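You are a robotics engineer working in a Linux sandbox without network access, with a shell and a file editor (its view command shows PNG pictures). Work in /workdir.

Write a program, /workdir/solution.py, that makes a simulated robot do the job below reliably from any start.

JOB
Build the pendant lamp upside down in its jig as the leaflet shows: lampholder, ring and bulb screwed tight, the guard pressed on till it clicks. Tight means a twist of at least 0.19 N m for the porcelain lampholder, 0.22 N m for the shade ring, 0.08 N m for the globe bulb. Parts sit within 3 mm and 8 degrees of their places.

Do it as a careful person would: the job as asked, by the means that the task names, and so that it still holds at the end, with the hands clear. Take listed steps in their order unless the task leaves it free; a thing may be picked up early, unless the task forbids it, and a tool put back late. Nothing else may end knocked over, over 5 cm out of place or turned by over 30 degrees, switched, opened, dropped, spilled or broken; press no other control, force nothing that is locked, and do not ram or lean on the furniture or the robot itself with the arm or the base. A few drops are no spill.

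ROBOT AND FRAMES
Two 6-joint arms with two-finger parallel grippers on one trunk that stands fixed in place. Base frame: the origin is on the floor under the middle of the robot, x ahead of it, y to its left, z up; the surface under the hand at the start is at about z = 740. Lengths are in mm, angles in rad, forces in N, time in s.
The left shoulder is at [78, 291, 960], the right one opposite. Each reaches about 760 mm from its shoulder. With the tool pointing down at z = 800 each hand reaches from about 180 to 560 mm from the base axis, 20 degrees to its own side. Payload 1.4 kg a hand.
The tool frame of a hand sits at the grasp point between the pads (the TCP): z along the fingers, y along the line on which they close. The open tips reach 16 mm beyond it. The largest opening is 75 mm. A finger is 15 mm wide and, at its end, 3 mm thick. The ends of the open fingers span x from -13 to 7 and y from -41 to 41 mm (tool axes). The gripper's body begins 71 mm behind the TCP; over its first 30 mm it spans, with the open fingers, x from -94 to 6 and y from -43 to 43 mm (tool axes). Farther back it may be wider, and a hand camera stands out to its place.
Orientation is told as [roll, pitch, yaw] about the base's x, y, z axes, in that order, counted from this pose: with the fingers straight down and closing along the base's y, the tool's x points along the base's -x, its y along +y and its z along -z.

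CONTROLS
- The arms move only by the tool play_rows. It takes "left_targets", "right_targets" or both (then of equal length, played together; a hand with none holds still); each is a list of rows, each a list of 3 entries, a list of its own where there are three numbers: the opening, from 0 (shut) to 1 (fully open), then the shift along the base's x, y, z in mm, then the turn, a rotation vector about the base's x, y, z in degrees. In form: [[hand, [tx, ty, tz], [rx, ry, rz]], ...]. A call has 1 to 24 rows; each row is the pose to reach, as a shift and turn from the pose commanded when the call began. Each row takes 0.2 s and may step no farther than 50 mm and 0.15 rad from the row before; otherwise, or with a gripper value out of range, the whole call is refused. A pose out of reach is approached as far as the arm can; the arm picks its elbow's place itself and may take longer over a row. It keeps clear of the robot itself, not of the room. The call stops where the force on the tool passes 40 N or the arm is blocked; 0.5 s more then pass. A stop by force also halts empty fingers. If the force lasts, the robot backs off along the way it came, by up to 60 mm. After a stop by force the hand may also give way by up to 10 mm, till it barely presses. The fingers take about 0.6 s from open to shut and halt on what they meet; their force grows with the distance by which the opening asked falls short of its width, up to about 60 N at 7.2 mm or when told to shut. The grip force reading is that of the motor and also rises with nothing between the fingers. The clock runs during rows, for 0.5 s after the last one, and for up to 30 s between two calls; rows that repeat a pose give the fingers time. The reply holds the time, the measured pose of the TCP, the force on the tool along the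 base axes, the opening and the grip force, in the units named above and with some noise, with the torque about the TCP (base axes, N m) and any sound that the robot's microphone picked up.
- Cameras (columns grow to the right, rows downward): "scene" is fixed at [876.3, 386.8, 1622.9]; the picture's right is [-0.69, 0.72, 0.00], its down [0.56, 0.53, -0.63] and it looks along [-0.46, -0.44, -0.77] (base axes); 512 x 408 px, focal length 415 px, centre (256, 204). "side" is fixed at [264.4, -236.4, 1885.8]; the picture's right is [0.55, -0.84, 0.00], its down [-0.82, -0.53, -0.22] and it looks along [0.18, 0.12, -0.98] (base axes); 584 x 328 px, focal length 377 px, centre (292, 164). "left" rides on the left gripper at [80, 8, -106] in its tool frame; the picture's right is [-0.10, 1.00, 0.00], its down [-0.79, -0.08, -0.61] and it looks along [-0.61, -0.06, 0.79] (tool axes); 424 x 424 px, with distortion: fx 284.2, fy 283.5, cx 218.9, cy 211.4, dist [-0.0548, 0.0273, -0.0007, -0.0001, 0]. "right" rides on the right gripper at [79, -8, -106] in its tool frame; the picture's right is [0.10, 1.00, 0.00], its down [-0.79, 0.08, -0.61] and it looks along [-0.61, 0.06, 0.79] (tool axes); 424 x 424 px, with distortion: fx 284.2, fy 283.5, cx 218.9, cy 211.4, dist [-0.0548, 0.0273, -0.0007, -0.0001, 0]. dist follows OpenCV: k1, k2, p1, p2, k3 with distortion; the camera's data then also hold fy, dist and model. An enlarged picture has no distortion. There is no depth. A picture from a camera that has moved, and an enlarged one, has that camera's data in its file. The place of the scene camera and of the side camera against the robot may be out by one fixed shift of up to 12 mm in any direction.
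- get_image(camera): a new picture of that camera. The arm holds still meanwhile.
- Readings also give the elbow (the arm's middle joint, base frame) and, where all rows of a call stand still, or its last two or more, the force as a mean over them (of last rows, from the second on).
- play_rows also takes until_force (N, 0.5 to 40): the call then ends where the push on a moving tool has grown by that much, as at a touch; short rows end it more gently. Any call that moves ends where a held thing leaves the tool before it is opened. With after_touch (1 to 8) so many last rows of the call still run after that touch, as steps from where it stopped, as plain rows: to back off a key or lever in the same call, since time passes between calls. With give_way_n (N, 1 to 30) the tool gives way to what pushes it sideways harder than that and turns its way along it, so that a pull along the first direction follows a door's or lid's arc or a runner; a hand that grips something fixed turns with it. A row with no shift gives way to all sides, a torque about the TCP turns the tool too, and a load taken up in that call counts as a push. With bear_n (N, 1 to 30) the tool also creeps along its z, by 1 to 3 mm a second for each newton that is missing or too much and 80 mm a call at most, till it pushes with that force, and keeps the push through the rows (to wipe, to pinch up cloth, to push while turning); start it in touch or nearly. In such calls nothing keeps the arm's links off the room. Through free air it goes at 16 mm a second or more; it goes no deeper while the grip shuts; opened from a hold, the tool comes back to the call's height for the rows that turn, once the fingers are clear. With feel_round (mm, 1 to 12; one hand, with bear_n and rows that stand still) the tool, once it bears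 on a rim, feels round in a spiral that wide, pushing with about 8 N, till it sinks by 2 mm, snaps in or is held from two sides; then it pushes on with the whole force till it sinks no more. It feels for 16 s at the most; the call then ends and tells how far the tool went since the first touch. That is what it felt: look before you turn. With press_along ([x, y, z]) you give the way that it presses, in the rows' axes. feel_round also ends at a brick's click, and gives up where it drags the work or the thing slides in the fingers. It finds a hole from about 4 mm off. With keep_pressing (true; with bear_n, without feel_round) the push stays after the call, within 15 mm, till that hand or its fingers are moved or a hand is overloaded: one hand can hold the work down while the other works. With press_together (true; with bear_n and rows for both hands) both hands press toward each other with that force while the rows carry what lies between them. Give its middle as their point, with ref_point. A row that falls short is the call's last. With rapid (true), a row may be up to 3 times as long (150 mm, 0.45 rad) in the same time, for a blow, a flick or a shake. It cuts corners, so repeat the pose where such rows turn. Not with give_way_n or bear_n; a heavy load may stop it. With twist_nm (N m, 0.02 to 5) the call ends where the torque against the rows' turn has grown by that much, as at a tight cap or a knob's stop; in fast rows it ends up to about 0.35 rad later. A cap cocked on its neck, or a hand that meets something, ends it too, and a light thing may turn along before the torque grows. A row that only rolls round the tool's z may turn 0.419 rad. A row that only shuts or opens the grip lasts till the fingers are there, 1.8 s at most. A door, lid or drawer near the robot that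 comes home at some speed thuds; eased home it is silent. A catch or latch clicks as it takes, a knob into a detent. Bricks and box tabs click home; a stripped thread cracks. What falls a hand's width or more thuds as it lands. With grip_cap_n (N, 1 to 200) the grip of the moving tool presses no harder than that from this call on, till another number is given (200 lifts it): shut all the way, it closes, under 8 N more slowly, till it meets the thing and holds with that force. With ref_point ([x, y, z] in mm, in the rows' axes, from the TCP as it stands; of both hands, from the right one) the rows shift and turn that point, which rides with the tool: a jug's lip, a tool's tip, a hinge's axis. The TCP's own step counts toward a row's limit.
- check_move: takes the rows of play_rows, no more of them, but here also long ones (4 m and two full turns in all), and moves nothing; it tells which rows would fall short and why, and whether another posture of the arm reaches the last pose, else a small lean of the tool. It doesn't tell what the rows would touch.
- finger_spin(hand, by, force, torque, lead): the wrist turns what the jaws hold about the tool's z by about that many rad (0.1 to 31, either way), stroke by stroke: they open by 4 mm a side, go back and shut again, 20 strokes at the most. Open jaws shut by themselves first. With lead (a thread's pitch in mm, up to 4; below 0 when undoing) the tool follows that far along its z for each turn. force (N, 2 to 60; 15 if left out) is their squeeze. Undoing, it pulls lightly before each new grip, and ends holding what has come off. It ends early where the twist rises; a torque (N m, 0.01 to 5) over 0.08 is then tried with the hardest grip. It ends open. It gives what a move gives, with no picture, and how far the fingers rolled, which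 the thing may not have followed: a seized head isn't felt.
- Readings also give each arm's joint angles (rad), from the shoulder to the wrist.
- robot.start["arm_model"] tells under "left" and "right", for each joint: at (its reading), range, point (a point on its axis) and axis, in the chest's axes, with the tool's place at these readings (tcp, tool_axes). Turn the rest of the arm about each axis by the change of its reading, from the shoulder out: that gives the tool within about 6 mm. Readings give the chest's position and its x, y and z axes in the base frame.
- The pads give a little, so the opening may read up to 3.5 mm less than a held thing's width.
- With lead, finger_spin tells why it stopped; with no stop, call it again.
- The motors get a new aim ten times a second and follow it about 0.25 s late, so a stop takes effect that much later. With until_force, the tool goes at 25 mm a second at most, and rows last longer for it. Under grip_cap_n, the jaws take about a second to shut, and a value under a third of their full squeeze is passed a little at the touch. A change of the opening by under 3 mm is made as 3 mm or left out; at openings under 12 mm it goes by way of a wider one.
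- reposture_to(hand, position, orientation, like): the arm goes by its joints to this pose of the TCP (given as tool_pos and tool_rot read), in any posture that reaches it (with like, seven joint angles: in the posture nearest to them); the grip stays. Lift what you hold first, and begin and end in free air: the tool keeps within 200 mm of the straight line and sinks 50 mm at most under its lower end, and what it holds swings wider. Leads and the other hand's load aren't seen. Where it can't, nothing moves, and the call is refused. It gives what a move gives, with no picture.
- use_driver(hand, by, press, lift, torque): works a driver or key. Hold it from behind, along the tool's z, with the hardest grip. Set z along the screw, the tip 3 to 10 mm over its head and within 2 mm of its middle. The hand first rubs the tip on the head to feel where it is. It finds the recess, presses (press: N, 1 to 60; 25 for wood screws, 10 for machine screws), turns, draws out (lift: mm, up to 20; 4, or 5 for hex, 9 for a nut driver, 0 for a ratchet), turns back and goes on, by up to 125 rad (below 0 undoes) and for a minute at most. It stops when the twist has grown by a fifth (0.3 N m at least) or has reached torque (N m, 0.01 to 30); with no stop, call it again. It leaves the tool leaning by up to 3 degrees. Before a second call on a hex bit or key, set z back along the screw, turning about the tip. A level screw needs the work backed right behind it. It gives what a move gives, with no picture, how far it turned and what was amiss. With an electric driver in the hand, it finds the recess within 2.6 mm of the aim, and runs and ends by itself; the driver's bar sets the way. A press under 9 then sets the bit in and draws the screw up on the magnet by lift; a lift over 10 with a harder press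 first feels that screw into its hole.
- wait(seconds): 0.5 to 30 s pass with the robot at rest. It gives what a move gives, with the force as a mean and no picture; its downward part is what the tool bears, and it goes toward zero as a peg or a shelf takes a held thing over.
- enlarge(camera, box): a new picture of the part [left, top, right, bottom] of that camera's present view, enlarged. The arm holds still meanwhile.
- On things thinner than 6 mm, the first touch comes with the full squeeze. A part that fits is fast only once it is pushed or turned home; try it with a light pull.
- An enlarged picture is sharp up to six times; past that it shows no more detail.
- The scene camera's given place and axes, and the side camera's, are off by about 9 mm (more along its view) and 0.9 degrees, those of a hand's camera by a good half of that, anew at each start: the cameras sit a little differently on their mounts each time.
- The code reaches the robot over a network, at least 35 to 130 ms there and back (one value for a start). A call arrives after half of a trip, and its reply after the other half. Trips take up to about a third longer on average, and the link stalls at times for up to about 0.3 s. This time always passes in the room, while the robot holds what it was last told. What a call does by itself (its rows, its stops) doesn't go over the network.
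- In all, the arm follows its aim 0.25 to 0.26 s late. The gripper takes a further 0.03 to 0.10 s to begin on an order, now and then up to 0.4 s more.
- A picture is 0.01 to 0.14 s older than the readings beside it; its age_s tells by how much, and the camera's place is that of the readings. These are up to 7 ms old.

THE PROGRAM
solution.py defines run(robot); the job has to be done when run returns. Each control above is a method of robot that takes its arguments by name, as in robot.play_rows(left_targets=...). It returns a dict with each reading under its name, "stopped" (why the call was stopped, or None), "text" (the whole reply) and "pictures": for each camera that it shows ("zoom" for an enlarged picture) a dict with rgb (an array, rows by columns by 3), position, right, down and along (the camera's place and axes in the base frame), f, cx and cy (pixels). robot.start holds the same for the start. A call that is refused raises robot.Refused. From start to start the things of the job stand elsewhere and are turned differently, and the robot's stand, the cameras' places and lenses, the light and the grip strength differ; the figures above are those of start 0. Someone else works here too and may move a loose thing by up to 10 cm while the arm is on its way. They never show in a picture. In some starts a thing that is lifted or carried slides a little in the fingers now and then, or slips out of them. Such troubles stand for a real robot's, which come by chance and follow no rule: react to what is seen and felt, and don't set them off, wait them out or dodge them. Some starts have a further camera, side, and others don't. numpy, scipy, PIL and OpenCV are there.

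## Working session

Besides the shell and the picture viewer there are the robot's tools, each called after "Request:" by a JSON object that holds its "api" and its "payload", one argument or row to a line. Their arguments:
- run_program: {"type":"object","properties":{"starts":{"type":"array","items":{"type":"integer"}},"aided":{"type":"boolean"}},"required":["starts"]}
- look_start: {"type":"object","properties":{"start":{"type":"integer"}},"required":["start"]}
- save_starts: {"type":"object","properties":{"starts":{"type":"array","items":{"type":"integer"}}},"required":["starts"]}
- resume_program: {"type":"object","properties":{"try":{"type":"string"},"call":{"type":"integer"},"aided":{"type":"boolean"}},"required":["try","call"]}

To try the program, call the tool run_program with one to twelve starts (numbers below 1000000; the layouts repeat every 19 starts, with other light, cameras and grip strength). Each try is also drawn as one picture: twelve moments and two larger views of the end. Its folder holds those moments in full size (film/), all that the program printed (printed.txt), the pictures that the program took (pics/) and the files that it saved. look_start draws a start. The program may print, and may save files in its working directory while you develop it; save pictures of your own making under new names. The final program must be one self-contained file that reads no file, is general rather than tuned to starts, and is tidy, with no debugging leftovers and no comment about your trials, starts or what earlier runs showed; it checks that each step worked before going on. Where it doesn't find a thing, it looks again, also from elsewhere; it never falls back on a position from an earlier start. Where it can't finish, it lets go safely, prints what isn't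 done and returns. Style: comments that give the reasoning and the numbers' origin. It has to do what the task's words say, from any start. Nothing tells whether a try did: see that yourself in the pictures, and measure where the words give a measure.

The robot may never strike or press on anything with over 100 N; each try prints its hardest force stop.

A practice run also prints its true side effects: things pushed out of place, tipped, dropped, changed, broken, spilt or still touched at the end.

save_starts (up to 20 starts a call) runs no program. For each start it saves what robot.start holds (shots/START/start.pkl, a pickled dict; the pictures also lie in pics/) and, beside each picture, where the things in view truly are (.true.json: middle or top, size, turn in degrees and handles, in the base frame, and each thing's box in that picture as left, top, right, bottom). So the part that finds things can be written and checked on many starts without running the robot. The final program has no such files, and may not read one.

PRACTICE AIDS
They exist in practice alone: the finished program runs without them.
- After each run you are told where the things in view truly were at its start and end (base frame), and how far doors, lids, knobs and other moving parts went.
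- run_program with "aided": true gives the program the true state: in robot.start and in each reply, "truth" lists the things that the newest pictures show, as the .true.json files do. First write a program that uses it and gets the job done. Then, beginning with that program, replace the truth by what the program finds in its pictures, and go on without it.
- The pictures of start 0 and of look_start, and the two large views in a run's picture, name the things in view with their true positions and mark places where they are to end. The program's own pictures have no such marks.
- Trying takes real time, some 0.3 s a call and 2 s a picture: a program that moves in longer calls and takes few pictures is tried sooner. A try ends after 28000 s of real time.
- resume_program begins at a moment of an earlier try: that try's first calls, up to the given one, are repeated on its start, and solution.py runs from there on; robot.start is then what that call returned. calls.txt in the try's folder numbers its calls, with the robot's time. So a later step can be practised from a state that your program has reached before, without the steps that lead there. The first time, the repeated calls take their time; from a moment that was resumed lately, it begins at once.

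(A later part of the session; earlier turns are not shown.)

```bash
cd /workdir && ls -la src src_v1 tools exp && wc -l src/*.py
```

```text
exp:
total 80
drwxr-xr-x  2 agent agent 4096 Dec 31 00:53 .
drwxr-xr-x 11 agent agent 4096 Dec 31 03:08 ..
-rw-r--r--  1 agent agent 1112 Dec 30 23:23 e1.py
-rw-r--r--  1 agent agent 1296 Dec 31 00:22 e10.py
-rw-r--r--  1 agent agent 1015 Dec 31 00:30 e11.py
-rw-r--r--  1 agent agent 1547 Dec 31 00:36 e12.py
-rw-r--r--  1 agent agent 1364 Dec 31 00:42 e13.py
-rw-r--r--  1 agent agent 1322 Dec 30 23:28 e2.py
-rw-r--r--  1 agent agent 2003 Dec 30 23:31 e3.py
-rw-r--r--  1 agent agent  830 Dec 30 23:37 e4.py
-rw-r--r--  1 agent agent 1123 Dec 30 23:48 e5.py
-rw-r--r--  1 agent agent 1071 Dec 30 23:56 e6.py
-rw-r--r--  1 agent agent 1537 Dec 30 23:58 e7.py
-rw-r--r--  1 agent agent 2177 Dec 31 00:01 e8.py
-rw-r--r--  1 agent agent  571 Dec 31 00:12 e9.py
-rw-r--r--  1 agent agent  286 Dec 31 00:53 full.py
-rw-r--r--  1 agent agent  152 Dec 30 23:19 look.py
-rw-r--r--  1 agent agent  793 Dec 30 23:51 shapes.py
-rw-r--r--  1 agent agent  677 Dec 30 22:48 survey.py
-rw-r--r--  1 agent agent 1434 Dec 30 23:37 turn.py

src:
total 120
drwxr-xr-x  2 agent agent  4096 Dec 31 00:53 .
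drwxr-xr-x 11 agent agent  4096 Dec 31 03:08 ..
-rw-r--r--  1 agent agent   494 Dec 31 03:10 00_head.py
-rw-r--r--  1 agent agent 10677 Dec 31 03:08 10_geometry.py
-rw-r--r--  1 agent agent  5068 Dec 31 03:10 20_parts.py
-rw-r--r--  1 agent agent 11367 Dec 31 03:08 30_vision.py
-rw-r--r--  1 agent agent  9621 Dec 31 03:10 40_arm.py
-rw-r--r--  1 agent agent  6419 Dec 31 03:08 50_bench.py
-rw-r--r--  1 agent agent 16470 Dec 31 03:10 60_finding.py
-rw-r--r--  1 agent agent 16414 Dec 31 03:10 70_handling.py
-rw-r--r--  1 agent agent 13678 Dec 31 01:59 80_job.py

src_v1:
total 112
drwxr-xr-x  2 agent agent  4096 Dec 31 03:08 .
drwxr-xr-x 11 agent agent  4096 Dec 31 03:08 ..
-rw-r--r--  1 agent agent   486 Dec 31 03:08 00_head.py
-rw-r--r--  1 agent agent 10426 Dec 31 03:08 10_geometry.py
-rw-r--r--  1 agent agent  4888 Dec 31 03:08 20_parts.py
-rw-r--r--  1 agent agent 11496 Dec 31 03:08 30_vision.py
-rw-r--r--  1 agent agent  9322 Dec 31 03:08 40_arm.py
-rw-r--r--  1 agent agent  5838 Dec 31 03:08 50_bench.py
-rw-r--r--  1 agent agent 13701 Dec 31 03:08 60_finding.py
-rw-r--r--  1 agent agent 13563 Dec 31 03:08 70_handling.py
-rw-r--r--  1 agent agent 13678 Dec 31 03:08 80_job.py

tools:
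total 100
drwxr-xr-x  2 agent agent  4096 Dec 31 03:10 .
drwxr-xr-x 11 agent agent  4096 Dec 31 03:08 ..
-rwxr-xr-x  1 agent agent   284 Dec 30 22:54 build.sh
-rw-r--r--  1 agent agent  1886 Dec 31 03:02 dev.py
-rw-r--r--  1 agent agent   288 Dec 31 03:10 ed.py
-rw-r--r--  1 agent agent   429 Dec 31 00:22 fits.py
-rw-r--r--  1 agent agent  1239 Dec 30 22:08 geofit.py
-rw-r--r--  1 agent agent  3408 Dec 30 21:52 kin0.py
-rw-r--r--  1 agent agent 26413 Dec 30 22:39 layouts.pkl
-rw-r--r--  1 agent agent   711 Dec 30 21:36 mont.py
-rw-r--r--  1 agent agent   751 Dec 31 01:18 off.py
-rw-r--r--  1 agent agent   160 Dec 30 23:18 plan_test.py
-rw-r--r--  1 agent agent   496 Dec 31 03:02 recs.py
-rw-r--r--  1 agent agent  4565 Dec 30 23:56 shapefit.py
-rwxr-xr-x  1 agent agent   360 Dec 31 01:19 sum.sh
-rw-r--r--  1 agent agent  5113 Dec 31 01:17 tap.py
-rw-r--r--  1 agent agent   850 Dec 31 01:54 top.py
   16 src/00_head.py
  249 src/10_geometry.py
  102 src/20_parts.py
  221 src/30_vision.py
  187 src/40_arm.py
  121 src/50_bench.py
  307 src/60_finding.py
  300 src/70_handling.py
  280 src/80_job.py
 1783 total
```

```bash
cd /workdir && cat src/00*.py src/10*.py src/20*.py
```

```text
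"""Build the pendant lamp upside down in its jig."""
from collections import namedtuple
from contextlib import suppress
from functools import cache, cached_property, partial
from itertools import islice, product

import cv2
import numpy as np
from numpy.linalg import norm
from scipy import ndimage
from scipy.interpolate import PchipInterpolator
from scipy.optimize import least_squares
from scipy.sparse.csgraph import dijkstra
from scipy.spatial.transform import Rotation

RAD = np.pi / 180

# ---------------------------------------------------------------------------
# Frames and the arm's kinematics. Most of these work on whole stacks of poses.
# ---------------------------------------------------------------------------

TABLE = 740.0                      # height of the table top, from the task sheet
UP = np.array([0.0, 0.0, 1.0])
DOWN = np.diag([-1.0, 1.0, -1.0])  # the tool's axes when its orientation reads zero


def rot_about(axis, angle):
    i, j = (axis + 1) % 3, (axis + 2) % 3
    rot = np.zeros(np.shape(angle) + (3, 3))
    rot[..., axis, axis] = 1
    rot[..., i, i] = rot[..., j, j] = np.cos(angle)
    rot[..., j, i], rot[..., i, j] = np.sin(angle), -np.sin(angle)
    return rot


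rot_x, rot_y, rot_z = (partial(rot_about, axis) for axis in range(3))


def rot_of(vector):
    return Rotation.from_rotvec(np.array(vector, float)).as_matrix()


def vector_of(rot):
    return Rotation.from_matrix(np.array(rot)).as_rotvec()


def rotate(rot, v):
    return (rot @ np.asarray(v, float)[..., None])[..., 0]


def unit(v):
    return v / (norm(v, axis=-1, keepdims=True) + 1e-12)


def angle_between(a, b):
    """In degrees."""
    return np.degrees(np.arctan2(norm(np.cross(a, b), axis=-1), np.sum(a * b, -1)))


def swing(a, b):
    """The smallest rotation that takes direction a to direction b."""
    return rot_of(unit(np.cross(a, b)) * angle_between(a, b) * RAD)


class Pose:
    """A frame: its origin p and its axes R (as columns) in the frame above."""

    def __init__(self, p=(0, 0, 0), R=np.eye(3)):
        stack = np.broadcast_shapes(np.shape(p)[:-1], np.shape(R)[:-2])
        self.p, self.R = np.zeros(stack + (3,)) + p, np.zeros(stack + (3, 3)) + R

    def __getitem__(self, index):
        return Pose(self.p[index], self.R[index])

    def __mul__(self, other):
        return Pose(self.p + rotate(self.R, other.p), self.R @ other.R)

    def inv(self):
        back = self.R.swapaxes(-1, -2)
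        return Pose(-rotate(back, self.p), back)

    def out(self, points):
        """Points of this frame in the frame above."""
        turned = np.asarray(points, float) @ self.R.swapaxes(-1, -2)
        return turned + (self.p[..., None, :] if np.ndim(points) > 1 else self.p)

    def into(self, points):
        return (np.asarray(points, float) - self.p) @ self.R

    def shifted(self, by):
        return Pose(self.p + by, self.R)

    def turned(self, rot, about):
        return Pose(about + rotate(rot, self.p - about), rot @ self.R)

    def tilts(self, angles, about):
        """Itself, and itself with its z tilted eight ways by each of some angles."""
        return [self] + [self.turned(rot_of(self.R @ way * angle * RAD), about) for angle in angles for way in circle(1, 0, 8)]

    def spun(self, degrees):
        """Turned about its own z."""
        return Pose(self.p, self.R @ rot_z(np.asarray(degrees) * RAD))

    def toward(self, other, parts):
        """The poses at these parts (0 to 1) of the straight way to another pose."""
        turns = rot_of(np.multiply.outer(parts, vector_of(other.R @ self.R.T)))
        return Pose(self.p + np.multiply.outer(parts, other.p - self.p), turns @ self.R)

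    @property
    def axis(self):
        return self.R[..., 2]


# Link lengths, read off robot.start["arm_model"]; both arms are alike. The TCP lies
# 44 mm beside the last joint's axis, on the camera's side.
SHOULDER, UPPER_ARM, WRIST = 20.0, 264.0, 73.9
FOREARM = np.array([-60.0, 0.0, 245.0])
HAND = np.array([44.2, 0.0, 166.3])
# The joints' ranges. The elbow is kept 12 degrees short of straight, where a
# millimetre of reach would take a wide swing of the joints.
LOW = np.array([-2.58, -1.535, 0.45, -1.535, -1.535, -2.059])
HIGH = np.array([2.58, 2.059, 3.0, 1.535, 1.535, 2.059])


def links(q):
    """The frames of the elbow, the wrist and the tool at joint angles q, measured from
    the first joint's axis at shoulder height."""
    pan = rot_z(q[..., 0])
    upper = pan @ rot_y(q[..., 1])
    elbow = Pose(pan[..., 0] * SHOULDER + upper[..., 2] * UPPER_ARM, upper @ rot_y(q[..., 2]))
    wrist = Pose(elbow.out(FOREARM), elbow.R @ rot_y(q[..., 3]))
    hand = wrist.R @ rot_x(q[..., 4]) @ rot_z(q[..., 5])
    return elbow, wrist, Pose(wrist.p + wrist.axis * WRIST + hand @ HAND, hand)


def joints(tool):
    """The inverse of links, elbow up. Beyond the arm's reach the elbow comes out
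    straight, which is outside its range above."""
    w = tool.p - tool.R @ HAND
    pan = np.arctan2(w[..., 1], w[..., 0])
    m = rot_z(-pan) @ tool.R
    pitch = np.arctan2(m[..., 0, 2], m[..., 2, 2]) % (2 * np.pi)
    r = np.hypot(w[..., 0], w[..., 1]) - SHOULDER - WRIST * np.sin(pitch)
    z = w[..., 2] - WRIST * np.cos(pitch)
    fore = norm(FOREARM)
    bend = np.arccos(np.clip((r * r + z * z - UPPER_ARM ** 2 - fore ** 2) / (2 * UPPER_ARM * fore), -1, 1))
    lift = np.arctan2(r, z) - np.arctan2(fore * np.sin(bend), UPPER_ARM + fore * np.cos(bend))
    elbow = bend + np.arctan2(-FOREARM[0], FOREARM[2])
    return np.stack([pan, lift, elbow, pitch - lift - elbow,
                     np.arcsin(np.clip(-m[..., 1, 2], -1, 1)), np.arctan2(m[..., 1, 0], m[..., 1, 1])], -1)


# ---------------------------------------------------------------------------
# Solids: each gives its distance from points, and the edges that an eye would see
# ---------------------------------------------------------------------------

def polygon_edges(corners, step=1.5):
    """Points along a closed polygon, and the direction of the edge at each."""
    points, along = [], []
    for a, b in zip(corners, np.roll(corners, -1, 0)):
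        n = max(2, int(norm(b - a) / step))
        points.append(a + np.outer((np.arange(n) + 0.5) / n, b - a))
        along.append(np.tile(unit(b - a), (n, 1)))
    return np.vstack(points), np.vstack(along)


def circle(radius, z, n, start=0.0):
    a = start + np.arange(n) * 2 * np.pi / n
    return np.c_[radius * np.cos(a), radius * np.sin(a), np.full(n, float(z))]


class Turned:
    """A solid of revolution about z.

    The profile runs anticlockwise through (radius, height) corners. A corner with a
    third entry is a crease that shows in pictures even where it is no silhouette.
    """
    CELL, PAD = 0.5, 60.0

    def __init__(self, profile):
        self.corners = np.array([c[:2] for c in profile], float)
        self.crease = np.array([len(c) > 2 for c in profile])
        self.radius, self.height = self.corners.max(0)
        size = (np.array([self.height + 2 * self.PAD, self.radius + self.PAD]) / self.CELL).astype(int)
        inside = np.zeros(size, np.uint8)
        cv2.fillPoly(inside, [np.round((self.corners + [0, self.PAD]) / self.CELL * 16).astype(np.int32)], 1, shift=4)
        depth = ndimage.distance_transform_edt(inside) - 1
        self.grid = self.CELL * np.where(inside, -depth, ndimage.distance_transform_edt(1 - inside))

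    @cached_property
    def skin(self):
        """Points all over its corners."""
        return np.vstack([circle(r, z, int(r / 3) + 8) for r, z in self.corners])

    def distance(self, points):
        """True within PAD of the solid; farther off it gives PAD or more."""
        rows, columns = self.grid.shape
        row = np.clip((points[..., 2] + self.PAD) / self.CELL + 0.5, 0, rows - 1)
        column = np.minimum(np.hypot(points[..., 0], points[..., 1]) / self.CELL + 0.5, columns - 1)
        return self.grid[row.astype(int), column.astype(int)]

    def edges(self, eye):
        a, step = self.corners, np.roll(self.corners, -1, 0) - self.corners
        normal = unit(np.c_[step[:, 1], -step[:, 0]])
        reach, bearing = np.hypot(eye[0], eye[1]), np.arctan2(eye[1], eye[0])
        # A face is turned to the eye where slope * cos(angle - bearing) + rest > 0.
        slope = normal[:, 0] * reach
        rest = normal[:, 1] * (eye[2] - a[:, 1]) - normal[:, 0] * a[:, 0]
        ring = circle(1.0, 0, 180, bearing)
        facing = slope[:, None] * np.cos(np.arange(180) * 2 * RAD) + rest[:, None] > 0
        before = np.roll(facing, 1, 0)
        convex = (np.roll(normal, 1, 0) * step).sum(1) < 0
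        shows = ((facing != before) & convex[:, None]) | (facing & before & self.crease[:, None])
        i, j = np.nonzero(shows & (a[:, :1] > 1))
        points, along = [ring[j] * a[i, :1] + UP * a[i, 1:]], [np.cross(UP, ring[j])]
        for k in np.nonzero((np.abs(rest) < np.abs(slope)) & (normal[:, 0] > 0))[0]:
            n = int(norm(step[k]) / 1.5) + 1
            rz = a[k] + np.outer((np.arange(n) + 0.5) / n, step[k])
            for side in (-1, 1):
                out = rot_z(bearing + side * np.arccos(-rest[k] / slope[k]))[:, 0]
                points.append(out * rz[:, :1] + UP * rz[:, 1:])
                along.append(np.tile(unit(out * step[k, 0] + UP * step[k, 1]), (n, 1)))
        return np.vstack(points), np.vstack(along)


class Prism:
    """An upright prism over a convex polygon, whose corners run anticlockwise."""

    def __init__(self, corners, bottom, top):
        self.corners = np.array(corners, float)[:, :2] @ np.eye(2, 3)
        self.normals = unit(np.cross(np.roll(self.corners, -1, 0) - self.corners, UP))
        self.radius, self.bottom, self.height = norm(self.corners, axis=1).max(), bottom, top

    def distance(self, points):
        aside = (points @ self.normals.T - (self.corners * self.normals).sum(1)).max(-1)
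        beyond = np.maximum(points[..., 2] - self.height, self.bottom - points[..., 2])
        return np.where((aside > 0) & (beyond > 0), np.hypot(aside, beyond), np.maximum(aside, beyond))

    def edges(self, eye):
        low, high = self.corners + UP * self.bottom, self.corners + UP * self.height
        found = [polygon_edges(c) for c in [low, high, *np.stack([low, high], 1)]]
        return np.vstack([f[0] for f in found]), np.vstack([f[1] for f in found])


def box(length, width, height):
    return Prism(np.array([(-1, -1), (1, -1), (1, 1), (-1, 1)]) * [length / 2, width / 2], 0, height)


class Group:
    """Several solids as one, with marks on them (outlines of holes and screw heads)."""

    def __init__(self, solids, marks=()):
        self.solids, self.marks = solids, [polygon_edges(m) for m in marks]
        self.radius, self.height = max(s.radius for s in solids), max(s.height for s in solids)

    @cached_property
    def skin(self):
        return np.vstack([s.skin for s in self.solids])

    def distance(self, points):
        return np.min([s.distance(points) for s in self.solids], 0)

    def edges(self, eye):
        found = [s.edges(eye) for s in self.solids] + self.marks
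        return np.vstack([f[0] for f in found]), np.vstack([f[1] for f in found])

# ---------------------------------------------------------------------------
# The things. Their sizes were measured in close pictures; z runs from the end that
# is lowest in the finished lamp.
# ---------------------------------------------------------------------------

def smooth(radii, heights, n):
    z = np.linspace(heights[0], heights[-1], n)
    return list(zip(PchipInterpolator(heights, radii)(z), z))


BOWL = smooth([46, 66.8, 76.1, 87.5, 95.3, 99.7, 100], [0, 8, 18, 30, 45, 60, 75], 16)
GLOBE = [(23.5 * np.cos(a), 62.5 + 23.5 * np.sin(a)) for a in np.linspace(0.1, np.pi / 2, 12)]
HOOP = Turned([(103, 0), (105.5, 0), (105.5, 10.8, 1), (95.2, 10.8, 1), (95.2, 8.2), (103, 8.2)])
HUB = Turned([(0, 41), (12.6, 41), (12.6, 61.5), (11, 63, 1), (0, 63)])
NIPPLE = Prism(circle(12.3, 0, 6), 3, 20)  # the cup's hexagon, which is elsewhere taken as round
BOSS_TOP = 41.0

SHAPES = {
    "jig": Group([box(140, 160, 17), Turned([(0, 17), (38, 17, 1), (38, BOSS_TOP, 1), (0, BOSS_TOP)])],
                 [circle(13.2, BOSS_TOP, 6)] + [circle(4.1, 17.5, 12) + [x, y, 0] for x in (-56, 56) for y in (-66, 66)]),
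    "block": Group([box(190, 72, 30)], [circle(14.1, 30, 30) + [x, 0, 0] for x in (-50, 50)]),
    "cup": Turned([(0, 0), (9.5, 0), (12.1, 2.6), (12.1, 20), (22.7, 20), (27, 24, 1), (27, 60, 1), (19, 60, 1),
                   (17.4, 57.5), (17.4, 38), (0, 38)]),
    "lampholder": Turned([(0, 0), (16, 0), (17, 1.1), (17, 15), (27, 15), (27, 20, 1), (20, 20),
                          (20, 54.3), (18, 58), (15, 58), (13.4, 56), (13.4, 36), (0, 36)]),
    "gasket": Turned([(21.1, 0), (28, 0), (28, 7, 1), (21.1, 7), (20.6, 6.5, 1), (20.6, 0.5)]),
    "shade": Turned([(21.1, 0)] + BOWL[:-1] + [(100, 75, 1)] + [(r - 1.5, z) for r, z in BOWL[:0:-1]]
                    + [(45.2, 2, 1), (21.1, 2, 1)]),
    "ring": Turned([(21.9, 0), (28, 0), (28, 15.1, 1), (21.9, 15.1), (20.75, 14), (20.75, 1.1)]),
    "bulb": Turned([(0, 0), (7.2, 0), (13.1, 4.2), (13.1, 22.6, 1)]
                   + smooth([13.9, 14.6, 17.1, 20.4, 22.75, 23.5], [23.1, 30, 38, 46, 54, 62.5], 15) + GLOBE),
    "guard": Group([HOOP, HUB]),
}
# What a hand has to keep clear of, where that is more than shows: the guard's six wires
# are taken as a closed shell.
BULK = {**SHAPES, "guard": Group([HOOP, HUB, Turned([(12, 41), (60, 34), (88, 20), (98, 5), (103, 10), (92, 27),
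                                                     (64, 40), (12, 46)])])}

# The leans (degrees of a thing's z from upright) at which it can come to rest.
LEANS = {"cup": (0, 90, 56, 180), "lampholder": (0, 102, 55, 180), "bulb": (80,)}

# Colours as bounds on log(red / green), log(blue / green) and log brightness, each less
# that of the wood, which takes out the light and the camera's cast.
COLOURS = {
    "white": ((-0.27, 0.13, -0.45), (0.0, 0.42, 2)),
    "black": ((-0.5, 0.10, -5), (0.03, 0.9, -0.6)),
    "red": ((0.35, -0.5, -1.8), (3, 0.25, 0.4)),
    "brass": ((-0.2, -3, -0.9), (0.25, -0.13, 2)),
    "brown": ((0.05, -0.14, -1.4), (0.3, 0.14, -0.4)),
    "hollow": ((0.02, -0.5, -2.8), (0.35, -0.02, -0.65)),
}

# How a thing shows from above: in its colour all round a circle of one radius at some
# height, and not so on circles of other radii.
Patch = namedtuple("Patch", "colour height radius clear")
PATCHES = {
    "jig": Patch("brown", 17, 60, (24, 125)),
    "block": Patch("hollow", 30, 7, (24,)),
    "cup": Patch("black", 38, 15, (52,)),
    "lampholder": Patch("white", 28, 18, (46,)),
    "gasket": Patch("red", 5, 24.5, (10, 38)),
    "shade": Patch("white", 75, 70, (118,)),
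    "ring": Patch("brass", 10, 24.5, (8, 42)),
    "bulb": Patch("white", 30, 11, (44,)),
    "guard": Patch("brass", 8, 100, (82, 118)),
}


class Thing:
    def __init__(self, kind, pose, shape=None):
        self.kind, self.pose = kind, pose
        self.shape, self.bulk = shape or SHAPES[kind], shape or BULK[kind]

    @property
    def middle(self):
        return self.pose.out(UP * self.shape.height / 2)

    @property
    def size(self):
        """The radius of a ball about its middle that holds it."""
        return np.hypot(self.shape.radius, self.shape.height / 2)


def resting(kind, spot, lean=0, heading=0):
    """The pose of a part that rests with its middle over a spot on the ground."""
    R = rot_z(heading * RAD) @ rot_y(lean * RAD)
    foot = spot - R[:, 2] * SHAPES[kind].height / 2
    return Pose([foot[0], foot[1], spot[2] - np.min(SHAPES[kind].skin @ R[2])], R)


def settled(kind, pose):
    """A measured pose, set right if it is close to one in which the part rests on the table."""
    height = SHAPES[kind].height
    if kind in ("gasket", "ring") and pose.axis[2] < 0:  # these are alike from both sides
        pose = pose * Pose(UP * height, DOWN)
    x, y, _ = pose.axis
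    for lean in LEANS.get(kind, (0,)):
        rest = resting(kind, np.r_[pose.out(UP * height / 2)[:2], TABLE], lean, np.degrees(np.arctan2(y, x)))
        if angle_between(rest.axis, pose.axis) < 4 and norm(rest.p - pose.p) < 5:
            return rest
    return pose
```

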